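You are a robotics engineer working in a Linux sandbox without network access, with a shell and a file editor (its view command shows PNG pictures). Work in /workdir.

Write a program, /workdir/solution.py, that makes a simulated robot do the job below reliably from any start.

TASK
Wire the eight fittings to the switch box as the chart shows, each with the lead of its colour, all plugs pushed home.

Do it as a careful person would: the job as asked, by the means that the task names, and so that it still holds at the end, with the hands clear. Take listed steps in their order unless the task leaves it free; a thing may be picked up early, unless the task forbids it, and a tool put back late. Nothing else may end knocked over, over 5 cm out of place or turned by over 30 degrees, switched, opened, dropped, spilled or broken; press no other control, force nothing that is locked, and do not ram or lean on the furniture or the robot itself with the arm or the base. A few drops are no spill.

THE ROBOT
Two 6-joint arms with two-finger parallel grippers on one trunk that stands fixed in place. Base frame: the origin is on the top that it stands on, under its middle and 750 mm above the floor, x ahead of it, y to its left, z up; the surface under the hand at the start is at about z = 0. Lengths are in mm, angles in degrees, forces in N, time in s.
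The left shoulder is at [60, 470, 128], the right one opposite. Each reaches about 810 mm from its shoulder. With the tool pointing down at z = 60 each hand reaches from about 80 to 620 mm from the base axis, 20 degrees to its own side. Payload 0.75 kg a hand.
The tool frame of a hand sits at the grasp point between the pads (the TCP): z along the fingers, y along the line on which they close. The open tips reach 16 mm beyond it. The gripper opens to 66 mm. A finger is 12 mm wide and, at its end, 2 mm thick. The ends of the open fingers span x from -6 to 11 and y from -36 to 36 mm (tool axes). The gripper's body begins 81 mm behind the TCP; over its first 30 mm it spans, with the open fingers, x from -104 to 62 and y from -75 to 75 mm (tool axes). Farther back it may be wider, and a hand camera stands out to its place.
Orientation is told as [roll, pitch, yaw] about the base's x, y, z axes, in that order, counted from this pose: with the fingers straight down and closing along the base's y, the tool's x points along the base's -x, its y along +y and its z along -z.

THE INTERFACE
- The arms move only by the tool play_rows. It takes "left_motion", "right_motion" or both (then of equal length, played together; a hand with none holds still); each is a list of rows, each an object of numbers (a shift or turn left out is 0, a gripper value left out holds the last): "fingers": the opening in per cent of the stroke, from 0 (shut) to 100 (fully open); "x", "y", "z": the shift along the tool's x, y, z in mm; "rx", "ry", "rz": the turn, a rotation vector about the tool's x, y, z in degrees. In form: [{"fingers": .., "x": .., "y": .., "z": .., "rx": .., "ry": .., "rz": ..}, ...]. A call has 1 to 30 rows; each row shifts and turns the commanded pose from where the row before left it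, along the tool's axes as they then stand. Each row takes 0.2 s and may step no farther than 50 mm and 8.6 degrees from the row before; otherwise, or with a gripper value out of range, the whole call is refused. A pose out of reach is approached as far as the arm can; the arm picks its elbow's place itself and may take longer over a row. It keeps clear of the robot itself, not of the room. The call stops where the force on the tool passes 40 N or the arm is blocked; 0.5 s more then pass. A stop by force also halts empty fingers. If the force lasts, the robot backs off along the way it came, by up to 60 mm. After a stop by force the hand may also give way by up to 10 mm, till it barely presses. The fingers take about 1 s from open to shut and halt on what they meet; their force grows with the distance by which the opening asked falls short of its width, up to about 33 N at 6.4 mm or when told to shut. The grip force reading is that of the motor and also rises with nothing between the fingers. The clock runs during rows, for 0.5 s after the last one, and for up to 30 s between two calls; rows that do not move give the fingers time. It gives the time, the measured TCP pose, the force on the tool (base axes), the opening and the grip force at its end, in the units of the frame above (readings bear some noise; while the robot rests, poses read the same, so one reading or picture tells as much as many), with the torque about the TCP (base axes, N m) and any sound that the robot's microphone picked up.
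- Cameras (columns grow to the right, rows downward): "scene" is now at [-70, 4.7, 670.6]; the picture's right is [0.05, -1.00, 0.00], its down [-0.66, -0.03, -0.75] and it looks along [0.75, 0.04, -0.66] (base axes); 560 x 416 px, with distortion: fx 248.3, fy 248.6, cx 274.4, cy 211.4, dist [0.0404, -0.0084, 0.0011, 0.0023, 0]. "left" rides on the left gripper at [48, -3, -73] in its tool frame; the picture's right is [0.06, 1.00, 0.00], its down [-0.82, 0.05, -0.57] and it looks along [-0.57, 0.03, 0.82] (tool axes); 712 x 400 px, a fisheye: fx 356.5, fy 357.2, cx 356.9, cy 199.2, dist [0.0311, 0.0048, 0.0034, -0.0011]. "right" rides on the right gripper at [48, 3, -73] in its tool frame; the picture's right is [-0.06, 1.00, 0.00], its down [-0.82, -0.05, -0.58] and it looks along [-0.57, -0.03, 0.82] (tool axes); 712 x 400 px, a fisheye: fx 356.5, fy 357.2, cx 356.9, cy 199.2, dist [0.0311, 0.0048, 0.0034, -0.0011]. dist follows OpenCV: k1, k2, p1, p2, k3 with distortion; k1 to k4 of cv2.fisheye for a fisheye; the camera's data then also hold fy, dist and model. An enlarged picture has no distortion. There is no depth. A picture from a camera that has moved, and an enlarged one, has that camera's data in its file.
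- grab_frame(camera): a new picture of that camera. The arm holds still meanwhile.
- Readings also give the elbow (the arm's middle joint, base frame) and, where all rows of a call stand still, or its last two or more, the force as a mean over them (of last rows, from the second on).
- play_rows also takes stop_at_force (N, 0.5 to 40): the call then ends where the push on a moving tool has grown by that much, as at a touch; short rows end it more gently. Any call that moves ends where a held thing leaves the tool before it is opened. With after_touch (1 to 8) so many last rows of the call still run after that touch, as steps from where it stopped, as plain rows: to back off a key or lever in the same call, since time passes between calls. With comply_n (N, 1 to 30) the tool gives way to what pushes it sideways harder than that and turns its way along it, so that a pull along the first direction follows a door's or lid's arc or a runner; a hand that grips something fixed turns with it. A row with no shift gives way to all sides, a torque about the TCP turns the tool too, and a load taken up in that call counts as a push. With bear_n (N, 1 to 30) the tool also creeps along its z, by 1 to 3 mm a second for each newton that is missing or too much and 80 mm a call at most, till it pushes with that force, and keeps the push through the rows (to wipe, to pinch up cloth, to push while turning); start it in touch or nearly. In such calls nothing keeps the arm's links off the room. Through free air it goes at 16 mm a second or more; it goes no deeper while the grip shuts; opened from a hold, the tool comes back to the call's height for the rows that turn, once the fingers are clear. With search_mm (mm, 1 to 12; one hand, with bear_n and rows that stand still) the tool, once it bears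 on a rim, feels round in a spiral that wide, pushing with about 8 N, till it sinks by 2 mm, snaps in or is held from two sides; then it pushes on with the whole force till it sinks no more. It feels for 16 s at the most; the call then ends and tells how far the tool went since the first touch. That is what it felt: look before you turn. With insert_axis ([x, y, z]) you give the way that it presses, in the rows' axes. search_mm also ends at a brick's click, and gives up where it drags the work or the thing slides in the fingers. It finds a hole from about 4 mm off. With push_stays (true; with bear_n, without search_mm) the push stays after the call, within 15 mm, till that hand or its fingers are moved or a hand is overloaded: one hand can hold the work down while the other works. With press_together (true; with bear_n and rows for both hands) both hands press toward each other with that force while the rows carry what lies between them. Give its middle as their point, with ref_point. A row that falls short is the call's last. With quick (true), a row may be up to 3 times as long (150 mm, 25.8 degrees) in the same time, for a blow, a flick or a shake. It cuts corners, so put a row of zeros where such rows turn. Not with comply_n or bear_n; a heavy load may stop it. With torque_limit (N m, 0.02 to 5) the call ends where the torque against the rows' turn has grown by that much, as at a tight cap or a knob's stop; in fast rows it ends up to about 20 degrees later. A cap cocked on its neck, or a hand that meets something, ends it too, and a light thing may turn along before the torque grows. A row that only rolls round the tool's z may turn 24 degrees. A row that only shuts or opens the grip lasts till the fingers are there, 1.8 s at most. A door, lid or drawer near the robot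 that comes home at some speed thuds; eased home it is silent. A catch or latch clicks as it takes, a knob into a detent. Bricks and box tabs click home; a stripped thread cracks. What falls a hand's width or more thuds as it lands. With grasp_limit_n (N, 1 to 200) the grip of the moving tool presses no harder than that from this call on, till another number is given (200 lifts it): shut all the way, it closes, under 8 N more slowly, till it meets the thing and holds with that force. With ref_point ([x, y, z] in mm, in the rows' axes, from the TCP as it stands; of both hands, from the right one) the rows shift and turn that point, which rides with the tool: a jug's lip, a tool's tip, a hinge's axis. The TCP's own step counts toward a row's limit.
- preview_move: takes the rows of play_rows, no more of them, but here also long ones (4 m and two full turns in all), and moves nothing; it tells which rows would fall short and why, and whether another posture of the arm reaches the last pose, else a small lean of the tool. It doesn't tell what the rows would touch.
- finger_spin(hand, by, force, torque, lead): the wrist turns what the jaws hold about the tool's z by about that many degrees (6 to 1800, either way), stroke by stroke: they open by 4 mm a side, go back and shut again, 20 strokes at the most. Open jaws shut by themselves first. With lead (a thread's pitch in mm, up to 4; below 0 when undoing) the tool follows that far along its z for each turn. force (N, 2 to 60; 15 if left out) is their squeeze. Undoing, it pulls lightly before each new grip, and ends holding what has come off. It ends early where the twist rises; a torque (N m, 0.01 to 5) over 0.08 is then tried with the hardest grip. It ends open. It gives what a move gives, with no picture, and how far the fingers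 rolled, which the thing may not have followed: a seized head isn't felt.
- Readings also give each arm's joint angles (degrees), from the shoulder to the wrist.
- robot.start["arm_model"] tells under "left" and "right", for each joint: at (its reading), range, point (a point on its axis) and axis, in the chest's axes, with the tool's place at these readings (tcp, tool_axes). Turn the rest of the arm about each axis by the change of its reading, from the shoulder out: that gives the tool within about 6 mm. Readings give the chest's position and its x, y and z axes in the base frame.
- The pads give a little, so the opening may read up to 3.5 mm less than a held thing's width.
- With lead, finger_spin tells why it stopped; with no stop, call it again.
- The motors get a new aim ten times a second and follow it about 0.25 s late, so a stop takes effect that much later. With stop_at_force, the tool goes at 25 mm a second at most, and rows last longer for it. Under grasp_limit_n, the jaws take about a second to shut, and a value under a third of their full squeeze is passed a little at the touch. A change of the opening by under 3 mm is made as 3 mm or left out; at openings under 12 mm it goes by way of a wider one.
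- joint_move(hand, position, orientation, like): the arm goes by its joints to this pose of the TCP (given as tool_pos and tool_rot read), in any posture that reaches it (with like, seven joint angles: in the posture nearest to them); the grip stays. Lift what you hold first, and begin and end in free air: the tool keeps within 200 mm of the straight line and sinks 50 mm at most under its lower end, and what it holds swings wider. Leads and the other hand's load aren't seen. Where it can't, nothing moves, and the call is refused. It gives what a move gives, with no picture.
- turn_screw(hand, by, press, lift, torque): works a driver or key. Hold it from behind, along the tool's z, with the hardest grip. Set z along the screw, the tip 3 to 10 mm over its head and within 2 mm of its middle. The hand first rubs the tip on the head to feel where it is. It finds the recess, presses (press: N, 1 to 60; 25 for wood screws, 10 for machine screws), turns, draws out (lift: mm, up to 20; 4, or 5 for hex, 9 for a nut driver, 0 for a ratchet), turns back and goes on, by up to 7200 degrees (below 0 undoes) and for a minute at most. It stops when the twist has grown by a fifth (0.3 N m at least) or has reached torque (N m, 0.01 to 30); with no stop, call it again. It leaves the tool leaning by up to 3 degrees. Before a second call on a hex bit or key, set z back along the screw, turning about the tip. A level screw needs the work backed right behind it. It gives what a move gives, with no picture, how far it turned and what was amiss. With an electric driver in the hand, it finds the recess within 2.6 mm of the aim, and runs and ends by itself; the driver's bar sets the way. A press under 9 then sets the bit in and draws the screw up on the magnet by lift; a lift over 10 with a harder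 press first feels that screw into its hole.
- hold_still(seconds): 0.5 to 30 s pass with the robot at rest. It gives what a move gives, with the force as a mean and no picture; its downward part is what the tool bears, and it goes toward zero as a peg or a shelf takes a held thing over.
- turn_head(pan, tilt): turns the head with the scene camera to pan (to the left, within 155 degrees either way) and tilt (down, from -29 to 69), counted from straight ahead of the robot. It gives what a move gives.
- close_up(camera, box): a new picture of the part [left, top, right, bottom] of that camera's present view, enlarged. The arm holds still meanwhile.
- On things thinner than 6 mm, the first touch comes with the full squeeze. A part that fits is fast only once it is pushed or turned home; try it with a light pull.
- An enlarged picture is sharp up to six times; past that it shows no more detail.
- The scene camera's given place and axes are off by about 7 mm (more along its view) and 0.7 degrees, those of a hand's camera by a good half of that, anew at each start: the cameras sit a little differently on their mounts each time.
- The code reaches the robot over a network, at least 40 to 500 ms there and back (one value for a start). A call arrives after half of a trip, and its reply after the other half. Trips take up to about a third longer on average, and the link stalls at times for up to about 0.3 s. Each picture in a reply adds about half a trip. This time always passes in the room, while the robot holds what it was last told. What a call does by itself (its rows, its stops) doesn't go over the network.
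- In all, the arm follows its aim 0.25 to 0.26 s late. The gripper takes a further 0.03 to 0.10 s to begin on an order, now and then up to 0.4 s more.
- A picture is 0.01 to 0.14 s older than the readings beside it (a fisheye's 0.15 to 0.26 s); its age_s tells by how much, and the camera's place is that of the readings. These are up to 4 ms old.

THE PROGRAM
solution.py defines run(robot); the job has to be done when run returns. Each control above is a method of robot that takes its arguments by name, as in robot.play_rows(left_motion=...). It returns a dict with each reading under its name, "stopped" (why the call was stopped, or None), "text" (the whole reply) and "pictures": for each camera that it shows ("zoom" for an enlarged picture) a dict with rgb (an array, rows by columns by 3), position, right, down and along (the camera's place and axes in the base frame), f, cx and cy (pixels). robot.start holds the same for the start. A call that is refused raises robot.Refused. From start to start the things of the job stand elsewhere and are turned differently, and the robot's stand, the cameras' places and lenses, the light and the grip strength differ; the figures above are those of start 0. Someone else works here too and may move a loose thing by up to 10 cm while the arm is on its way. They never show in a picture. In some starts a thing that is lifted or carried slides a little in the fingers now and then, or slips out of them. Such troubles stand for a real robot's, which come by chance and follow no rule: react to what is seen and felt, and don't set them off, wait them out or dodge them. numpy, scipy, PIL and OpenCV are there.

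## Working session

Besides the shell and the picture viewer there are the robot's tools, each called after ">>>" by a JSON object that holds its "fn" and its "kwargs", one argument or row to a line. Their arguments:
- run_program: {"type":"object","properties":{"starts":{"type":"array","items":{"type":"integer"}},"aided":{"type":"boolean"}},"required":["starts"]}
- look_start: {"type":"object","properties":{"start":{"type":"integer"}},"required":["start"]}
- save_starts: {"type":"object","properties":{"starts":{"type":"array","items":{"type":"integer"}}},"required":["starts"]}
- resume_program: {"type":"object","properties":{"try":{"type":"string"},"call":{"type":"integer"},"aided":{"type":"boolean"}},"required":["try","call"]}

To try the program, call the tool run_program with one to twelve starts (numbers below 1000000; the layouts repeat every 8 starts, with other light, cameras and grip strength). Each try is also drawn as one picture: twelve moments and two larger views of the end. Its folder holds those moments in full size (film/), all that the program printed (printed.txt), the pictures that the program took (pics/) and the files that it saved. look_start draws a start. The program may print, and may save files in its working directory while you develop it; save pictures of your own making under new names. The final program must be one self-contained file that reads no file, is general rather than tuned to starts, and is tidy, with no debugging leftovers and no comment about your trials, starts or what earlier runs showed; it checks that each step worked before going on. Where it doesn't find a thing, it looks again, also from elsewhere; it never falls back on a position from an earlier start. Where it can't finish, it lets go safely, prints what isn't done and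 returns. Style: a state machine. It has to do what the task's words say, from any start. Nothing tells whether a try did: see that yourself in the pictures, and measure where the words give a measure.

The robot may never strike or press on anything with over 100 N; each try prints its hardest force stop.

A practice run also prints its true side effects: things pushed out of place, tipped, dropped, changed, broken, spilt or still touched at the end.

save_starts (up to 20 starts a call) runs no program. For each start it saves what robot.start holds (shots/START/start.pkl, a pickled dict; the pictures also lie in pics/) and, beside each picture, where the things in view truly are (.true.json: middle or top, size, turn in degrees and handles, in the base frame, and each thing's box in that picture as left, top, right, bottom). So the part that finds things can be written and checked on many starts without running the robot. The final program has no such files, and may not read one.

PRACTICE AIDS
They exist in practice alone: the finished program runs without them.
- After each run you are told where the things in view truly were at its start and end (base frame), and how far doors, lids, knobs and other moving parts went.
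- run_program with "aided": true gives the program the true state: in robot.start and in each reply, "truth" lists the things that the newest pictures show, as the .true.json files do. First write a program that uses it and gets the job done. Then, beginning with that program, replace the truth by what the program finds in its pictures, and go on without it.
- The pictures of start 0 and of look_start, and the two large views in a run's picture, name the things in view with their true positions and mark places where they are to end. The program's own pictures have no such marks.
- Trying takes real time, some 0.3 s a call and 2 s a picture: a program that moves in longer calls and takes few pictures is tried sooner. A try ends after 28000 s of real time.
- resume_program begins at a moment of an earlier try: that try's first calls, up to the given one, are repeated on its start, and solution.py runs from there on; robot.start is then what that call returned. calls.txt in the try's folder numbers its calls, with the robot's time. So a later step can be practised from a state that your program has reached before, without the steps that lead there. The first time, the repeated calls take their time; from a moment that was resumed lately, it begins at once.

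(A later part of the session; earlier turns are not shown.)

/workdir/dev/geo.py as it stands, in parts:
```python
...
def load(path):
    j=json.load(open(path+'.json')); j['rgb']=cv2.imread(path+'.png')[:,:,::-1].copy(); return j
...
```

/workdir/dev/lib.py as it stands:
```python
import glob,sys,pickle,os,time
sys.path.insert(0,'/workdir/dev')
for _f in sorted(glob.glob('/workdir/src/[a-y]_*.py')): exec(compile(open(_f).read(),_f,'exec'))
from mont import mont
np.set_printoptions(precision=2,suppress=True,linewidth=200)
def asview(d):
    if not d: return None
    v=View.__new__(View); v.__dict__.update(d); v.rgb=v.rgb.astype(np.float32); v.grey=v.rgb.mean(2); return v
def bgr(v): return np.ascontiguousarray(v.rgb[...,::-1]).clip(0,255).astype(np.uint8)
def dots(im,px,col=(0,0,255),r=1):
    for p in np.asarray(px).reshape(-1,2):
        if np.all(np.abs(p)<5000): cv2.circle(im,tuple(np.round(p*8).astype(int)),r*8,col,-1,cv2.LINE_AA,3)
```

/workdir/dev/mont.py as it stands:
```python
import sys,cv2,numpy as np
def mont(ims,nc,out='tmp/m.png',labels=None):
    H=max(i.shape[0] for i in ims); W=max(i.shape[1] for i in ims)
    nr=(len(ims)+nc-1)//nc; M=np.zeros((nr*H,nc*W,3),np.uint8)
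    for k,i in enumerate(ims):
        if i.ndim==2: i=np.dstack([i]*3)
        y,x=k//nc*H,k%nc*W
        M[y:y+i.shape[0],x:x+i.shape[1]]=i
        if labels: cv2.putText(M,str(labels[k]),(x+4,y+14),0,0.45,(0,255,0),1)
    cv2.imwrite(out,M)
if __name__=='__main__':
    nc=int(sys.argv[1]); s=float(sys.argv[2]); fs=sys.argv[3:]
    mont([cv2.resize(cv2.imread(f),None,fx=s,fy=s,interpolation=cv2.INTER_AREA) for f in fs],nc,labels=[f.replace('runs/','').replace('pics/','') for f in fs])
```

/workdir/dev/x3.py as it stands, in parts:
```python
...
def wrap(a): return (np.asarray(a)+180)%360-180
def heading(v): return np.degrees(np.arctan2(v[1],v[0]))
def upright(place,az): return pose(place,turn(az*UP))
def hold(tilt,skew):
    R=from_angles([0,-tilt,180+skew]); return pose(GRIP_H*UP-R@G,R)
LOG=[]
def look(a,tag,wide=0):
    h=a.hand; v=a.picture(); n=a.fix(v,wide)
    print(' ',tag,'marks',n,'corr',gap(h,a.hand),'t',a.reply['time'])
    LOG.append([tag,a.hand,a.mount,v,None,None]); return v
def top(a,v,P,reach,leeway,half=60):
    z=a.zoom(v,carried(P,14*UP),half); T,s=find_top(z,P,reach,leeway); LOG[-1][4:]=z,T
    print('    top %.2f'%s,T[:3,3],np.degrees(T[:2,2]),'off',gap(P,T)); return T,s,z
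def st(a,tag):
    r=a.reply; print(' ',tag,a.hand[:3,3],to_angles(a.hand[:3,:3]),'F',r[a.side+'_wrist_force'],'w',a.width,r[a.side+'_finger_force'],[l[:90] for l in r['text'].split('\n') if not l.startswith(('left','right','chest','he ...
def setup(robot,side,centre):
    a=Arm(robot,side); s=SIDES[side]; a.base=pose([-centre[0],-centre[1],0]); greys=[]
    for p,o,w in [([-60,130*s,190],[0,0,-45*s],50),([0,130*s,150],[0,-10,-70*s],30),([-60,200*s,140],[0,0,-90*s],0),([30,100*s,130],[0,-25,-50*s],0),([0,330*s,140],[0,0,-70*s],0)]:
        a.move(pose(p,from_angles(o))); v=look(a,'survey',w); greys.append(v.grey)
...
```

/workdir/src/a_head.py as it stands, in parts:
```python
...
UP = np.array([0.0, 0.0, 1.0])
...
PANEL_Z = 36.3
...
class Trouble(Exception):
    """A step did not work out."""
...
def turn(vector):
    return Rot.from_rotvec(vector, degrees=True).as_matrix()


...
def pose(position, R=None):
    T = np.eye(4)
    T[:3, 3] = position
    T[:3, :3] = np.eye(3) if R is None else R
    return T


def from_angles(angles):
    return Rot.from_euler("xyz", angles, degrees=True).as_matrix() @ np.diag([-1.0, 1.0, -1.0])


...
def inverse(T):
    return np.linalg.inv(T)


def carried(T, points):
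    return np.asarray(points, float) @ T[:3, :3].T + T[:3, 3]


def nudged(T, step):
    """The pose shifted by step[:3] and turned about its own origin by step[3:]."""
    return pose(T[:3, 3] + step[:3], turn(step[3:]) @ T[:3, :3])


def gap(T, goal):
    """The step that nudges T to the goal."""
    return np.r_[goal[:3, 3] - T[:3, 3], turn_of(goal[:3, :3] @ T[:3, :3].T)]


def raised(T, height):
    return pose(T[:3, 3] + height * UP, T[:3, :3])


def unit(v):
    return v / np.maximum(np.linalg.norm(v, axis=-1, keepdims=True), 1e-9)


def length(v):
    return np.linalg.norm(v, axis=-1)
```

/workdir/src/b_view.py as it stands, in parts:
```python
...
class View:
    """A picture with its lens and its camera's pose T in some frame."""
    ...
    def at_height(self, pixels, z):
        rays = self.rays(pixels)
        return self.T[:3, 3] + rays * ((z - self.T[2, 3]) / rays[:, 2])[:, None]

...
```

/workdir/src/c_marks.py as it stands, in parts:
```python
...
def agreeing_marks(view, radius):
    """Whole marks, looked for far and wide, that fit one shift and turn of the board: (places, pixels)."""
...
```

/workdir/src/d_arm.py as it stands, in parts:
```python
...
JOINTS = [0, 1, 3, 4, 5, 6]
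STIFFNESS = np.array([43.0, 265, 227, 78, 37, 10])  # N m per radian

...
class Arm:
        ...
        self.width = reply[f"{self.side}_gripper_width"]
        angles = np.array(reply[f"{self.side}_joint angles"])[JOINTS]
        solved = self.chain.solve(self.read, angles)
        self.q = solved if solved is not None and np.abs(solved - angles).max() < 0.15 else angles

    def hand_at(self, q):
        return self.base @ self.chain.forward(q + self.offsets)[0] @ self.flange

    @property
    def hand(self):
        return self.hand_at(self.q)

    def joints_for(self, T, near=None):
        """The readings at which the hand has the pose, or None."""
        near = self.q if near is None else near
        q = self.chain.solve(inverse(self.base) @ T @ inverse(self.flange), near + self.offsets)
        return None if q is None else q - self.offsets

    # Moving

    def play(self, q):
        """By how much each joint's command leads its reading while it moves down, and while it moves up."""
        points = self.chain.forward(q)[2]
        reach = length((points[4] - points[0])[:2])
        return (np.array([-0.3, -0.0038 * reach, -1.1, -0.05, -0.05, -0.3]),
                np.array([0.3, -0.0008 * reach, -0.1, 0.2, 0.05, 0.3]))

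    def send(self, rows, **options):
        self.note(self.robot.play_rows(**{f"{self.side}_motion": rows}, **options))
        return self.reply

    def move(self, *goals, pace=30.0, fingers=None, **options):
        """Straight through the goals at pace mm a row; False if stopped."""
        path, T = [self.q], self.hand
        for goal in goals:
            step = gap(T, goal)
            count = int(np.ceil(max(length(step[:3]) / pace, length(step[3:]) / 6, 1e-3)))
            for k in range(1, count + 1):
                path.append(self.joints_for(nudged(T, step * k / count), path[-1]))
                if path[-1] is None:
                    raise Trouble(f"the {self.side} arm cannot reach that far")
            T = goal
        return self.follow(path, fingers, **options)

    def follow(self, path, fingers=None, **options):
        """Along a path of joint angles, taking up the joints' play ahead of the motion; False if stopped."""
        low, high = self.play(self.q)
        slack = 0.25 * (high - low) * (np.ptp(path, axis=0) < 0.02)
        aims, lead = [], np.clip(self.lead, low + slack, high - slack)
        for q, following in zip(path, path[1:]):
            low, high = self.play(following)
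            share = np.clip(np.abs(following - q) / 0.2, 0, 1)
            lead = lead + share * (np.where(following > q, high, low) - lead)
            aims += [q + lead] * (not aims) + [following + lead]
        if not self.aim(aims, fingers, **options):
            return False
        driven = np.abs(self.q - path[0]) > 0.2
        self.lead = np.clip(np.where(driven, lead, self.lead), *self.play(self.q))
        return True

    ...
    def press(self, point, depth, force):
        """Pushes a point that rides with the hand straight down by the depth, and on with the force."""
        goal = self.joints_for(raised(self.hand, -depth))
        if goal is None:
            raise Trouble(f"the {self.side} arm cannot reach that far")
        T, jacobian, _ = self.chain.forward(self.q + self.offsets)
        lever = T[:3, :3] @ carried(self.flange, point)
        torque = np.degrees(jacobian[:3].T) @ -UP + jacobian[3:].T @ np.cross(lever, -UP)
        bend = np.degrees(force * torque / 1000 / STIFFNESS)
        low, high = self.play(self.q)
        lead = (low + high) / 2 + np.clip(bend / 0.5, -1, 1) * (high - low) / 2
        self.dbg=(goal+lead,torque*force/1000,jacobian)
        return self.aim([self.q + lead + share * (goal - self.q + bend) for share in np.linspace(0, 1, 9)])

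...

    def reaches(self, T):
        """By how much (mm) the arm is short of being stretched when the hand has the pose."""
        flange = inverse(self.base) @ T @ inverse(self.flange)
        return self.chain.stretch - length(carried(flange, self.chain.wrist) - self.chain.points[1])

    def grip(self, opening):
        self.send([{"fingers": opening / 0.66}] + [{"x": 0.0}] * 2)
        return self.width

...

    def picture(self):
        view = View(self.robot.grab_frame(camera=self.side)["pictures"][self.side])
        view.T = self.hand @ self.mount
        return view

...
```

>>> {"fn": "run_program", "kwargs": {
  "starts": [1,8,48,2,3,5,6,7]
}}

```text
start 1: the program crashed; ended at 0 s after 0 calls; force stops 0; side effects: none; picture: runs/018_start1/film.png
truly, at the start (base frame, mm): grey lead middle [495.0, -306.0, 21.0]; grey plug middle [512.0, -217.0, 31.0], turned -90.0 degrees; grey plug middle [478.0, -217.0, 31.0], turned -90.0 degrees; orange lead middle [355.0, -306.0, 21.0]; orange plug middle [372.0, -217.0, 31.0], turned -90.0 degrees; orange plug middle [338.0, -217.0, 31.0], turned -90.0 degrees; purple lead middle [565.0, -306.0, 21.0]; purple plug middle [582.0, -217.0, 31.0], turned -90.0 degrees; purple plug middle [548.0, -217.0, 31.0], turned -90.0 degrees; brown lead middle [425.0, -306.0, 21.0]; brown plug middle [442.0, -217.0, 31.0], turned -90.0 degrees; brown plug middle [408.0, -217.0, 31.0], turned -90.0 degrees; white lead middle [425.0, 356.0, 21.0]; white plug middle [443.0, 267.0, 31.0], turned 90.0 degrees; white plug middle [407.0, 267.0, 31.0], turned 90.0 degrees; red lead middle [565.0, 356.0, 21.0]
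truly, at the end (base frame, mm): grey lead middle [495.0, -306.0, 21.0]; grey plug middle [512.0, -217.0, 31.0], turned -90.0 degrees; grey plug middle [478.0, -217.0, 31.0], turned -90.0 degrees; orange lead middle [355.0, -306.0, 21.0]; orange plug middle [372.0, -217.0, 31.0], turned -90.0 degrees; orange plug middle [338.0, -217.0, 31.0], turned -90.0 degrees; purple lead middle [565.0, -306.0, 21.0]; purple plug middle [582.0, -217.0, 31.0], turned -90.0 degrees; purple plug middle [548.0, -217.0, 31.0], turned -90.0 degrees; brown lead middle [425.0, -306.0, 21.0]; brown plug middle [442.0, -217.0, 31.0], turned -90.0 degrees; brown plug middle [408.0, -217.0, 31.0], turned -90.0 degrees; white lead middle [425.0, 356.0, 21.0]; white plug middle [443.0, 267.0, 31.0], turned 90.0 degrees; white plug middle [407.0, 267.0, 31.0], turned 90.0 degrees; red lead middle [565.0, 356.0, 21.0]
Traceback (most recent call last):
  File "solution.py", line 687, in run
    print(s,a.move(up,pose([300,380*SIDES[s],340],from_angles([0,0,0]))),a.hand[:3,3],a.reply['time'])
            ~~~~~~^^^^^^^^^^^^^^^^^^^^^^^^^^^^^^^^^^^^^^^^^^^^^^^^^^^^^^
  File "solution.py", line 431, in move
    raise Trouble(f"the {self.side} arm cannot reach that far")
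<run_path>.Trouble: the left arm cannot reach that far

start 8: the program crashed; ended at 5 s after 1 calls; force stops 0; side effects: none; picture: runs/018_start8/film.png
truly, at the start (base frame, mm): grey lead middle [551.0, -233.0, 21.0]; grey plug middle [567.0, -143.0, 31.0], turned -89.0 degrees; grey plug middle [532.0, -144.0, 31.0], turned -89.0 degrees; orange lead middle [412.0, -235.0, 21.0]; orange plug middle [427.0, -146.0, 31.0], turned -89.0 degrees; orange plug middle [392.0, -146.0, 31.0], turned -89.0 degrees; purple lead middle [621.0, -232.0, 21.0]; purple plug middle [637.0, -142.0, 31.0], turned -89.0 degrees; purple plug middle [602.0, -143.0, 31.0], turned -89.0 degrees; brown lead middle [481.0, -234.0, 21.0]; brown plug middle [497.0, -144.0, 31.0], turned -89.0 degrees; brown plug middle [462.0, -145.0, 31.0], turned -89.0 degrees; white lead middle [470.0, 428.0, 21.0]; white plug middle [489.0, 339.0, 31.0], turned 91.0 degrees; white plug middle [454.0, 338.0, 31.0], turned 91.0 degrees; red lead middle [610.0, 430.0, 21.0]
truly, at the end (base frame, mm): grey lead middle [551.0, -233.0, 21.0]; grey plug middle [567.0, -143.0, 31.0], turned -89.0 degrees; grey plug middle [532.0, -144.0, 31.0], turned -89.0 degrees; orange lead middle [412.0, -235.0, 21.0]; orange plug middle [427.0, -146.0, 31.0], turned -89.0 degrees; orange plug middle [392.0, -146.0, 31.0], turned -89.0 degrees; purple lead middle [621.0, -232.0, 21.0]; purple plug middle [637.0, -142.0, 31.0], turned -89.0 degrees; purple plug middle [602.0, -143.0, 31.0], turned -89.0 degrees; brown lead middle [481.0, -234.0, 21.0]; brown plug middle [497.0, -144.0, 31.0], turned -89.0 degrees; brown plug middle [462.0, -145.0, 31.0], turned -89.0 degrees; white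 lead middle [470.0, 428.0, 21.0]; white plug middle [489.0, 339.0, 31.0], turned 91.0 degrees; white plug middle [454.0, 338.0, 31.0], turned 91.0 degrees; red lead middle [610.0, 430.0, 21.0]
left True [299.1 379.7 340. ] 4.8
Traceback (most recent call last):
  File "solution.py", line 687, in run
    print(s,a.move(up,pose([300,380*SIDES[s],340],from_angles([0,0,0]))),a.hand[:3,3],a.reply['time'])
            ~~~~~~^^^^^^^^^^^^^^^^^^^^^^^^^^^^^^^^^^^^^^^^^^^^^^^^^^^^^^
  File "solution.py", line 431, in move
    raise Trouble(f"the {self.side} arm cannot reach that far")
<run_path>.Trouble: the right arm cannot reach that far

start 48: the program ran to its end; ended at 11 s after 5 calls; force stops 0; side effects: none; picture: runs/018_start48/film.png
truly, at the start (base frame, mm): grey lead middle [551.0, -233.0, 21.0]; grey plug middle [567.0, -143.0, 31.0], turned -89.0 degrees; grey plug middle [532.0, -144.0, 31.0], turned -89.0 degrees; orange lead middle [412.0, -235.0, 21.0]; orange plug middle [427.0, -146.0, 31.0], turned -89.0 degrees; orange plug middle [392.0, -146.0, 31.0], turned -89.0 degrees; purple lead middle [621.0, -232.0, 21.0]; purple plug middle [637.0, -142.0, 31.0], turned -89.0 degrees; purple plug middle [602.0, -143.0, 31.0], turned -89.0 degrees; brown lead middle [481.0, -234.0, 21.0]; brown plug middle [497.0, -144.0, 31.0], turned -89.0 degrees; brown plug middle [462.0, -145.0, 31.0], turned -89.0 degrees; white lead middle [470.0, 428.0, 21.0]; white plug middle [489.0, 339.0, 31.0], turned 91.0 degrees; white plug middle [454.0, 338.0, 31.0], turned 91.0 degrees; red lead middle [610.0, 430.0, 21.0]
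truly, at the end (base frame, mm): grey lead middle [551.0, -233.0, 21.0]; grey plug middle [567.0, -143.0, 31.0], turned -89.0 degrees; grey plug middle [532.0, -144.0, 31.0], turned -89.0 degrees; orange lead middle [412.0, -235.0, 21.0]; orange plug middle [427.0, -146.0, 31.0], turned -89.0 degrees; orange plug middle [392.0, -146.0, 31.0], turned -89.0 degrees; purple lead middle [621.0, -232.0, 21.0]; purple plug middle [637.0, -142.0, 31.0], turned -89.0 degrees; purple plug middle [602.0, -143.0, 31.0], turned -89.0 degrees; brown lead middle [481.0, -234.0, 21.0]; brown plug middle [497.0, -144.0, 31.0], turned -89.0 degrees; brown plug middle [462.0, -145.0, 31.0], turned -89.0 degrees; white lead middle [470.0, 428.0, 21.0]; white plug middle [489.0, 339.0, 31.0], turned 91.0 degrees; white plug middle [454.0, 338.0, 31.0], turned 91.0 degrees; red lead middle [610.0, 430.0, 21.0]
left True [300.6 379.2 341.1] 5.0
right True [ 300.3 -380.6  339.6] 9.1
[] 10.5
(414, 560, 3) 663.1

start 2: the program ran to its end; ended at 8 s after 5 calls; force stops 0; side effects: none; picture: runs/018_start2/film.png
truly, at the start (base frame, mm): grey lead middle [516.0, -280.0, 21.0]; grey plug middle [529.0, -190.0, 31.0], turned -87.0 degrees; grey plug middle [494.0, -192.0, 31.0], turned -87.0 degrees; orange lead middle [376.0, -286.0, 21.0]; orange plug middle [389.0, -196.0, 31.0], turned -87.0 degrees; orange plug middle [354.0, -198.0, 31.0], turned -87.0 degrees; purple lead middle [586.0, -277.0, 21.0]; purple plug middle [599.0, -187.0, 31.0], turned -87.0 degrees; purple plug middle [564.0, -188.0, 31.0], turned -87.0 degrees; brown lead middle [446.0, -283.0, 21.0]; brown plug middle [459.0, -193.0, 31.0], turned -87.0 degrees; brown plug middle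 [424.0, -195.0, 31.0], turned -87.0 degrees; white lead middle [415.0, 378.0, 21.0]; white plug middle [437.0, 289.0, 31.0], turned 93.0 degrees; white plug middle [402.0, 288.0, 31.0], turned 93.0 degrees; red lead middle [555.0, 385.0, 21.0]
truly, at the end (base frame, mm): grey lead middle [516.0, -280.0, 21.0]; grey plug middle [529.0, -190.0, 31.0], turned -87.0 degrees; grey plug middle [494.0, -192.0, 31.0], turned -87.0 degrees; orange lead middle [376.0, -286.0, 21.0]; orange plug middle [389.0, -196.0, 31.0], turned -87.0 degrees; orange plug middle [354.0, -198.0, 31.0], turned -87.0 degrees; purple lead middle [586.0, -277.0, 21.0]; purple plug middle [599.0, -187.0, 31.0], turned -87.0 degrees; purple plug middle [564.0, -188.0, 31.0], turned -87.0 degrees; brown lead middle [446.0, -283.0, 21.0]; brown plug middle [459.0, -193.0, 31.0], turned -87.0 degrees; brown plug middle [424.0, -195.0, 31.0], turned -87.0 degrees; white lead middle [415.0, 378.0, 21.0]; white plug middle [437.0, 289.0, 31.0], turned 93.0 degrees; white plug middle [402.0, 288.0, 31.0], turned 93.0 degrees; red lead middle [555.0, 385.0, 21.0]
left True [300.9 378.9 339.1] 3.4
right True [ 300.2 -379.2  339.1] 6.8
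[] 7.9
(414, 560, 3) 701.0

start 3: the program crashed; ended at 4 s after 1 calls; force stops 0; side effects: none; picture: runs/018_start3/film.png
truly, at the start (base frame, mm): grey lead middle [503.0, -299.0, 21.0]; grey plug middle [519.0, -209.0, 31.0], turned -89.0 degrees; grey plug middle [484.0, -210.0, 31.0], turned -89.0 degrees; orange lead middle [363.0, -301.0, 21.0]; orange plug middle [379.0, -212.0, 31.0], turned -89.0 degrees; orange plug middle [344.0, -212.0, 31.0], turned -89.0 degrees; purple lead middle [573.0, -298.0, 21.0]; purple plug middle [589.0, -208.0, 31.0], turned -89.0 degrees; purple plug middle [554.0, -209.0, 31.0], turned -89.0 degrees; brown lead middle [433.0, -300.0, 21.0]; brown plug middle [449.0, -211.0, 31.0], turned -89.0 degrees; brown plug middle [414.0, -211.0, 31.0], turned -89.0 degrees; white lead middle [421.0, 362.0, 21.0]; white plug middle [440.0, 272.0, 31.0], turned 91.0 degrees; white plug middle [405.0, 272.0, 31.0], turned 91.0 degrees; red lead middle [561.0, 364.0, 21.0]
truly, at the end (base frame, mm): grey lead middle [503.0, -299.0, 21.0]; grey plug middle [519.0, -209.0, 31.0], turned -89.0 degrees; grey plug middle [484.0, -210.0, 31.0], turned -89.0 degrees; orange lead middle [363.0, -301.0, 21.0]; orange plug middle [379.0, -212.0, 31.0], turned -89.0 degrees; orange plug middle [344.0, -212.0, 31.0], turned -89.0 degrees; purple lead middle [573.0, -298.0, 21.0]; purple plug middle [589.0, -208.0, 31.0], turned -89.0 degrees; purple plug middle [554.0, -209.0, 31.0], turned -89.0 degrees; brown lead middle [433.0, -300.0, 21.0]; brown plug middle [449.0, -211.0, 31.0], turned -89.0 degrees; brown plug middle [414.0, -211.0, 31.0], turned -89.0 degrees; white lead middle [421.0, 362.0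, 21.0]; white plug middle [440.0, 272.0, 31.0], turned 91.0 degrees; white plug middle [405.0, 272.0, 31.0], turned 91.0 degrees; red lead middle [561.0, 364.0, 21.0]
left True [300.7 379.7 340.8] 4.1
Traceback (most recent call last):
  File "solution.py", line 687, in run
    print(s,a.move(up,pose([300,380*SIDES[s],340],from_angles([0,0,0]))),a.hand[:3,3],a.reply['time'])
            ~~~~~~^^^^^^^^^^^^^^^^^^^^^^^^^^^^^^^^^^^^^^^^^^^^^^^^^^^^^^
  File "solution.py", line 431, in move
    raise Trouble(f"the {self.side} arm cannot reach that far")
<run_path>.Trouble: the right arm cannot reach that far

start 5: the program crashed; ended at 0 s after 0 calls; force stops 0; side effects: none; picture: runs/018_start5/film.png
truly, at the start (base frame, mm): grey lead middle [495.0, -306.0, 21.0]; grey plug middle [512.0, -217.0, 31.0], turned -90.0 degrees; grey plug middle [478.0, -217.0, 31.0], turned -90.0 degrees; orange lead middle [355.0, -306.0, 21.0]; orange plug middle [372.0, -217.0, 31.0], turned -90.0 degrees; orange plug middle [338.0, -217.0, 31.0], turned -90.0 degrees; purple lead middle [565.0, -306.0, 21.0]; purple plug middle [582.0, -217.0, 31.0], turned -90.0 degrees; purple plug middle [548.0, -217.0, 31.0], turned -90.0 degrees; brown lead middle [425.0, -306.0, 21.0]; brown plug middle [442.0, -217.0, 31.0], turned -90.0 degrees; brown plug middle [408.0, -217.0, 31.0], turned -90.0 degrees; white lead middle [425.0, 356.0, 21.0]; white plug middle [443.0, 267.0, 31.0], turned 90.0 degrees; white plug middle [407.0, 267.0, 31.0], turned 90.0 degrees; red lead middle [565.0, 356.0, 21.0]
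truly, at the end (base frame, mm): grey lead middle [495.0, -306.0, 21.0]; grey plug middle [512.0, -217.0, 31.0], turned -90.0 degrees; grey plug middle [478.0, -217.0, 31.0], turned -90.0 degrees; orange lead middle [355.0, -306.0, 21.0]; orange plug middle [372.0, -217.0, 31.0], turned -90.0 degrees; orange plug middle [338.0, -217.0, 31.0], turned -90.0 degrees; purple lead middle [565.0, -306.0, 21.0]; purple plug middle [582.0, -217.0, 31.0], turned -90.0 degrees; purple plug middle [548.0, -217.0, 31.0], turned -90.0 degrees; brown lead middle [425.0, -306.0, 21.0]; brown plug middle [442.0, -217.0, 31.0], turned -90.0 degrees; brown plug middle [408.0, -217.0, 31.0], turned -90.0 degrees; white lead middle [425.0, 356.0, 21.0]; white plug middle [443.0, 267.0, 31.0], turned 90.0 degrees; white plug middle [407.0, 267.0, 31.0], turned 90.0 degrees; red lead middle [565.0, 356.0, 21.0]
Traceback (most recent call last):
  File "solution.py", line 687, in run
    print(s,a.move(up,pose([300,380*SIDES[s],340],from_angles([0,0,0]))),a.hand[:3,3],a.reply['time'])
            ~~~~~~^^^^^^^^^^^^^^^^^^^^^^^^^^^^^^^^^^^^^^^^^^^^^^^^^^^^^^
  File "solution.py", line 431, in move
    raise Trouble(f"the {self.side} arm cannot reach that far")
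<run_path>.Trouble: the left arm cannot reach that far

start 6: the program crashed; ended at 0 s after 0 calls; force stops 0; side effects: none; picture: runs/018_start6/film.png
truly, at the start (base frame, mm): grey lead middle [507.0, -321.0, 21.0]; grey plug middle [523.0, -231.0, 31.0], turned -89.0 degrees; grey plug middle [488.0, -232.0, 31.0], turned -89.0 degrees; orange lead middle [367.0, -323.0, 21.0]; orange plug middle [383.0, -233.0, 31.0], turned -89.0 degrees; orange plug middle [348.0, -234.0, 31.0], turned -89.0 degrees; purple lead middle [577.0, -319.0, 21.0]; purple plug middle [593.0, -230.0, 31.0], turned -89.0 degrees; purple plug middle [558.0, -230.0, 31.0], turned -89.0 degrees; brown lead middle [437.0, -321.0, 21.0]; brown plug middle [453.0, -232.0, 31.0], turned -89.0 degrees; brown plug middle [418.0, -233.0, 31.0], turned -89.0 degrees; white lead middle [425.0, 340.0, 21.0]; white plug middle [444.0, 251.0, 31.0], turned 91.0 degrees; white plug middle [409.0, 250.0, 31.0], turned 91.0 degrees; red lead middle [566.0, 343.0, 21.0]
truly, at the end (base frame, mm): grey lead middle [507.0, -321.0, 21.0]; grey plug middle [523.0, -231.0, 31.0], turned -89.0 degrees; grey plug middle [488.0, -232.0, 31.0], turned -89.0 degrees; orange lead middle [367.0, -323.0, 21.0]; orange plug middle [383.0, -233.0, 31.0], turned -89.0 degrees; orange plug middle [348.0, -234.0, 31.0], turned -89.0 degrees; purple lead middle [577.0, -319.0, 21.0]; purple plug middle [593.0, -230.0, 31.0], turned -89.0 degrees; purple plug middle [558.0, -230.0, 31.0], turned -89.0 degrees; brown lead middle [437.0, -321.0, 21.0]; brown plug middle [453.0, -232.0, 31.0], turned -89.0 degrees; brown plug middle [418.0, -233.0, 31.0], turned -89.0 degrees; white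 lead middle [425.0, 340.0, 21.0]; white plug middle [444.0, 251.0, 31.0], turned 91.0 degrees; white plug middle [409.0, 250.0, 31.0], turned 91.0 degrees; red lead middle [566.0, 343.0, 21.0]
Traceback (most recent call last):
  File "solution.py", line 687, in run
    print(s,a.move(up,pose([300,380*SIDES[s],340],from_angles([0,0,0]))),a.hand[:3,3],a.reply['time'])
            ~~~~~~^^^^^^^^^^^^^^^^^^^^^^^^^^^^^^^^^^^^^^^^^^^^^^^^^^^^^^
  File "solution.py", line 431, in move
    raise Trouble(f"the {self.side} arm cannot reach that far")
<run_path>.Trouble: the left arm cannot reach that far

start 7: the program ran to its end; ended at 10 s after 5 calls; force stops 0; side effects: none; picture: runs/018_start7/film.png
truly, at the start (base frame, mm): grey lead middle [508.0, -281.0, 21.0]; grey plug middle [523.0, -191.0, 31.0], turned -89.0 degrees; grey plug middle [488.0, -192.0, 31.0], turned -89.0 degrees; orange lead middle [368.0, -283.0, 21.0]; orange plug middle [383.0, -194.0, 31.0], turned -89.0 degrees; orange plug middle [348.0, -195.0, 31.0], turned -89.0 degrees; purple lead middle [578.0, -280.0, 21.0]; purple plug middle [593.0, -190.0, 31.0], turned -89.0 degrees; purple plug middle [558.0, -191.0, 31.0], turned -89.0 degrees; brown lead middle [438.0, -282.0, 21.0]; brown plug middle [453.0, -193.0, 31.0], turned -89.0 degrees; brown plug middle [418.0, -193.0, 31.0], turned -89.0 degrees; white lead middle [425.0, 380.0, 21.0]; white plug middle [445.0, 290.0, 31.0], turned 91.0 degrees; white plug middle [410.0, 290.0, 31.0], turned 91.0 degrees; red lead middle [566.0, 382.0, 21.0]
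truly, at the end (base frame, mm): grey lead middle [508.0, -281.0, 21.0]; grey plug middle [523.0, -191.0, 31.0], turned -89.0 degrees; grey plug middle [488.0, -192.0, 31.0], turned -89.0 degrees; orange lead middle [368.0, -283.0, 21.0]; orange plug middle [383.0, -194.0, 31.0], turned -89.0 degrees; orange plug middle [348.0, -195.0, 31.0], turned -89.0 degrees; purple lead middle [578.0, -280.0, 21.0]; purple plug middle [593.0, -190.0, 31.0], turned -89.0 degrees; purple plug middle [558.0, -191.0, 31.0], turned -89.0 degrees; brown lead middle [438.0, -282.0, 21.0]; brown plug middle [453.0, -193.0, 31.0], turned -89.0 degrees; brown plug middle [418.0, -193.0, 31.0], turned -89.0 degrees; white lead middle [425.0, 380.0, 21.0]; white plug middle [445.0, 290.0, 31.0], turned 91.0 degrees; white plug middle [410.0, 290.0, 31.0], turned 91.0 degrees; red lead middle [566.0, 382.0, 21.0]
left True [300.7 380.  340.2] 4.1
right True [ 300.2 -379.9  340.2] 7.9
[] 9.3
(414, 560, 3) 767.1
```

```bash
cd /workdir; cat > dev/t_scene.py <<'EOF'
exec(open('/workdir/dev/lib.py').read())
ims=[]
for s in (48,2,7):
    v=View(pickle.load(open(f'runs/018_start{s}/z.pkl','rb')))
    for yaw in (0,8,16):
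        B=pose([480,30,0],turn(yaw*UP)); v.T=inverse(B)@v.read; t=time.time()
        pl,px=agreeing_marks(v,170)
        if len(pl)<3: print(s,yaw,len(pl)); continue
        seen=carried(B,v.at_height(px,PANEL_Z)); a,b=pl[:,:2]@[1,1j],seen[:,:2]@[1,1j]
        f=np.polyfit(a,b,1); print(s,yaw,len(pl),f[1],np.degrees(np.angle(f[0])),abs(f[0]),time.time()-t)
    ims.append(bgr(v))
mont(ims,3)
EOF
python3 dev/t_scene.py
```

```text
48 0 17 (496.39144269163836+94.03869853094395j) 0.8678762981701632 0.9854416523030204 0.16788601875305176
48 8 10 (496.54447207756766+94.11488670765891j) 0.7399213316569372 0.982787551288848 0.13445472717285156
48 16 8 (496.4284805608378+94.16990368858481j) 0.7098493830454841 0.9831894647948273 0.1334090232849121
2 0 15 (479.030680248802+52.67576049010801j) 3.537954143976464 1.0288172893868406 0.1350536346435547
2 8 17 (479.20801208046396+52.52887114013225j) 3.5805742775350615 1.031677918421078 0.1428985595703125
2 16 8 (479.2445521811889+52.763418728165675j) 3.231779587345168 1.03343269459748 0.13906526565551758
7 0 17 (463.23688674806675+58.93527145218733j) 1.6974991517572058 0.9919661745860349 0.13947820663452148
7 8 11 (463.3214058106711+59.00119097392337j) 1.6310526474085485 0.9916262386595163 0.13332343101501465
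7 16 8 (463.32176450293537+59.01346026722477j) 1.6216355382228285 0.9919158611058966 0.1360323429107666
```

View /workdir/tmp/m.png

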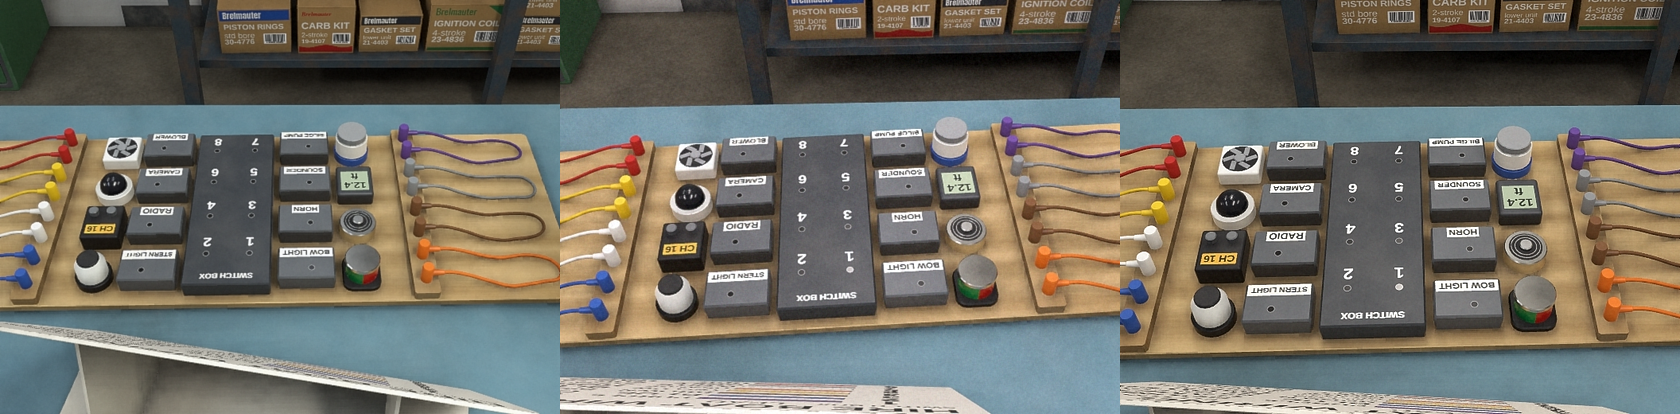

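```bash
cd /workdir; python3 -c "import mujoco" 2>&1 | tail -1; python3 - <<'EOF'
import re
p='src/d_arm.py'; s=open(p).read()
s=s.replace("        self.dbg=(goal+lead,torque*force/1000,jacobian)\n","")
s=s.replace("STIFFNESS = np.array([43.0, 265, 227, 78, 37, 10])","STIFFNESS = np.array([43.0, 350, 300, 85, 75, 10])")
old=s[s.index("    def move(self"):s.index("    def follow(self")]
new='''    def move(self, *goals, pace=30.0, fingers=None, **options):
        """Straight through the goals at pace mm a row, bending in where they are too far; False if stopped."""
        path, T, goals = [self.q], self.hand, list(goals)
        while goals:
            goal = self.within_reach(goals[0])
            end = self.joints_for(goal, path[-1] * [1, 1, 1, 1, 1, 0])
            if end is not None and abs(end[5] - path[-1][5]) > 120:
                goal = pose((T[:3, 3] + goal[:3, 3]) / 2, self.hand_at((path[-1] + end) / 2)[:3, :3])
            else:
                goals.pop(0)
            step = gap(T, goal)
            count = int(np.ceil(max(length(step[:3]) / pace, length(step[3:]) / 7, 1e-3)))
            for k in range(1, count + 1):
                path.append(self.joints_for(self.within_reach(nudged(T, step * k / count)), path[-1]))
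                if path[-1] is None or len(path) > 300:
                    raise Trouble(f"the {self.side} arm cannot reach that far")
            T = goal
        return self.follow(path, fingers, **options)

'''
s=s.replace(old,new)
old=s[s.index("    def reaches(self"):s.index("    def grip(self")]
new='''    @property
    def shoulder(self):
        return carried(self.base, self.chain.points[1])

    def spare(self, T):
        """By how much (mm) the arm is short of being stretched when the hand has the pose."""
        return self.chain.stretch - length(carried(T @ inverse(self.flange), self.chain.wrist) - self.shoulder)

    def within_reach(self, T):
        for _ in range(20):
            if self.spare(T) > 2:
                break
            T = pose(T[:3, 3] + unit((self.shoulder - T[:3, 3]) * [1, 1, 0]) * (2.5 - self.spare(T)), T[:3, :3])
        return T

    def highest(self, T, lift):
        """The pose raised by the lift, or by as much of it as the arm can."""
        while lift > 0 and self.spare(raised(T, lift)) < 4:
            lift -= 3
        return raised(T, max(lift, 0))

'''
s=s.replace(old,new)
s=s.replace('''    def picture(self):
''','''    def seeing(self, point, azimuth, distance, least_tilt=0, ray=(-0.36, 0, 0.93)):
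        """A pose within reach from which the camera sees a point along a ray of the tool's frame."""
        outward = heading(point - self.shoulder)
        for tilt in range(0, 50, 5):
            R = turn(-tilt * direction(outward + 90)) @ from_angles([0, -least_tilt, azimuth])
            T = pose(point - R @ (unit(np.array(ray)) * distance + self.mount[:3, 3]), R)
            if self.spare(T) > 15:
                break
        return T

    def picture(self):
''')
open(p,'w').write(s)
p='src/a_head.py'; s=open(p).read()
s+='''

def heading(v):
    return np.degrees(np.arctan2(v[1], v[0]))


def direction(azimuth):
    return np.array([np.cos(np.radians(azimuth)), np.sin(np.radians(azimuth)), 0.0])


def wrapped(angle):
    return (angle + 180) % 360 - 180


def upright(place, azimuth):
    return pose(place, turn(azimuth * UP))
'''
open(p,'w').write(s)
EOF
python3 - <<'EOF'
import pickle,numpy as np
d=pickle.load(open('/workdir/shots/0/start.pkl','rb'))
for k,v in d['arm_model']['left'].items(): print(k,np.round(v,2).tolist())
EOF
```

```text
at [40.26, 6.03, 0.0, 84.83, 0.02, 90.35, 39.92]
range [[-175.0, 175.0], [-104.0, 70.0], [0.0, 0.0], [2.0, 178.0], [-175.0, 175.0], [-105.0, 126.0], [-175.0, 175.0]]
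point [[60.0, 470.0, -48.0], [60.0, 470.0, 0.0], [60.0, 470.0, 0.0], [129.2, 411.4, 292.1], [281.8, 282.1, 289.1], [358.1, 217.5, 287.6], [356.4, 218.9, 182.9]]
axis [[0.0, 0.0, -1.0], [0.65, 0.76, 0.0], [0.0, 0.0, 0.0], [0.65, 0.76, 0.0], [-0.76, 0.65, 0.02], [0.65, 0.76, -0.0], [0.02, -0.01, 1.0]]Traceback (most recent call last):
  File "<stdin>", line 3, in <module>
    return _wrapfunc(a, 'round', decimals=decimals, out=out)
    return _wrapit(obj, method, *args, **kwds)
    result = getattr(arr, method)(*args, **kwds)
numpy._core._exceptions._UFuncOutputCastingError: Cannot cast ufunc 'multiply' output from dtype('float64') to dtype('bool') with casting rule 'same_kind'
```

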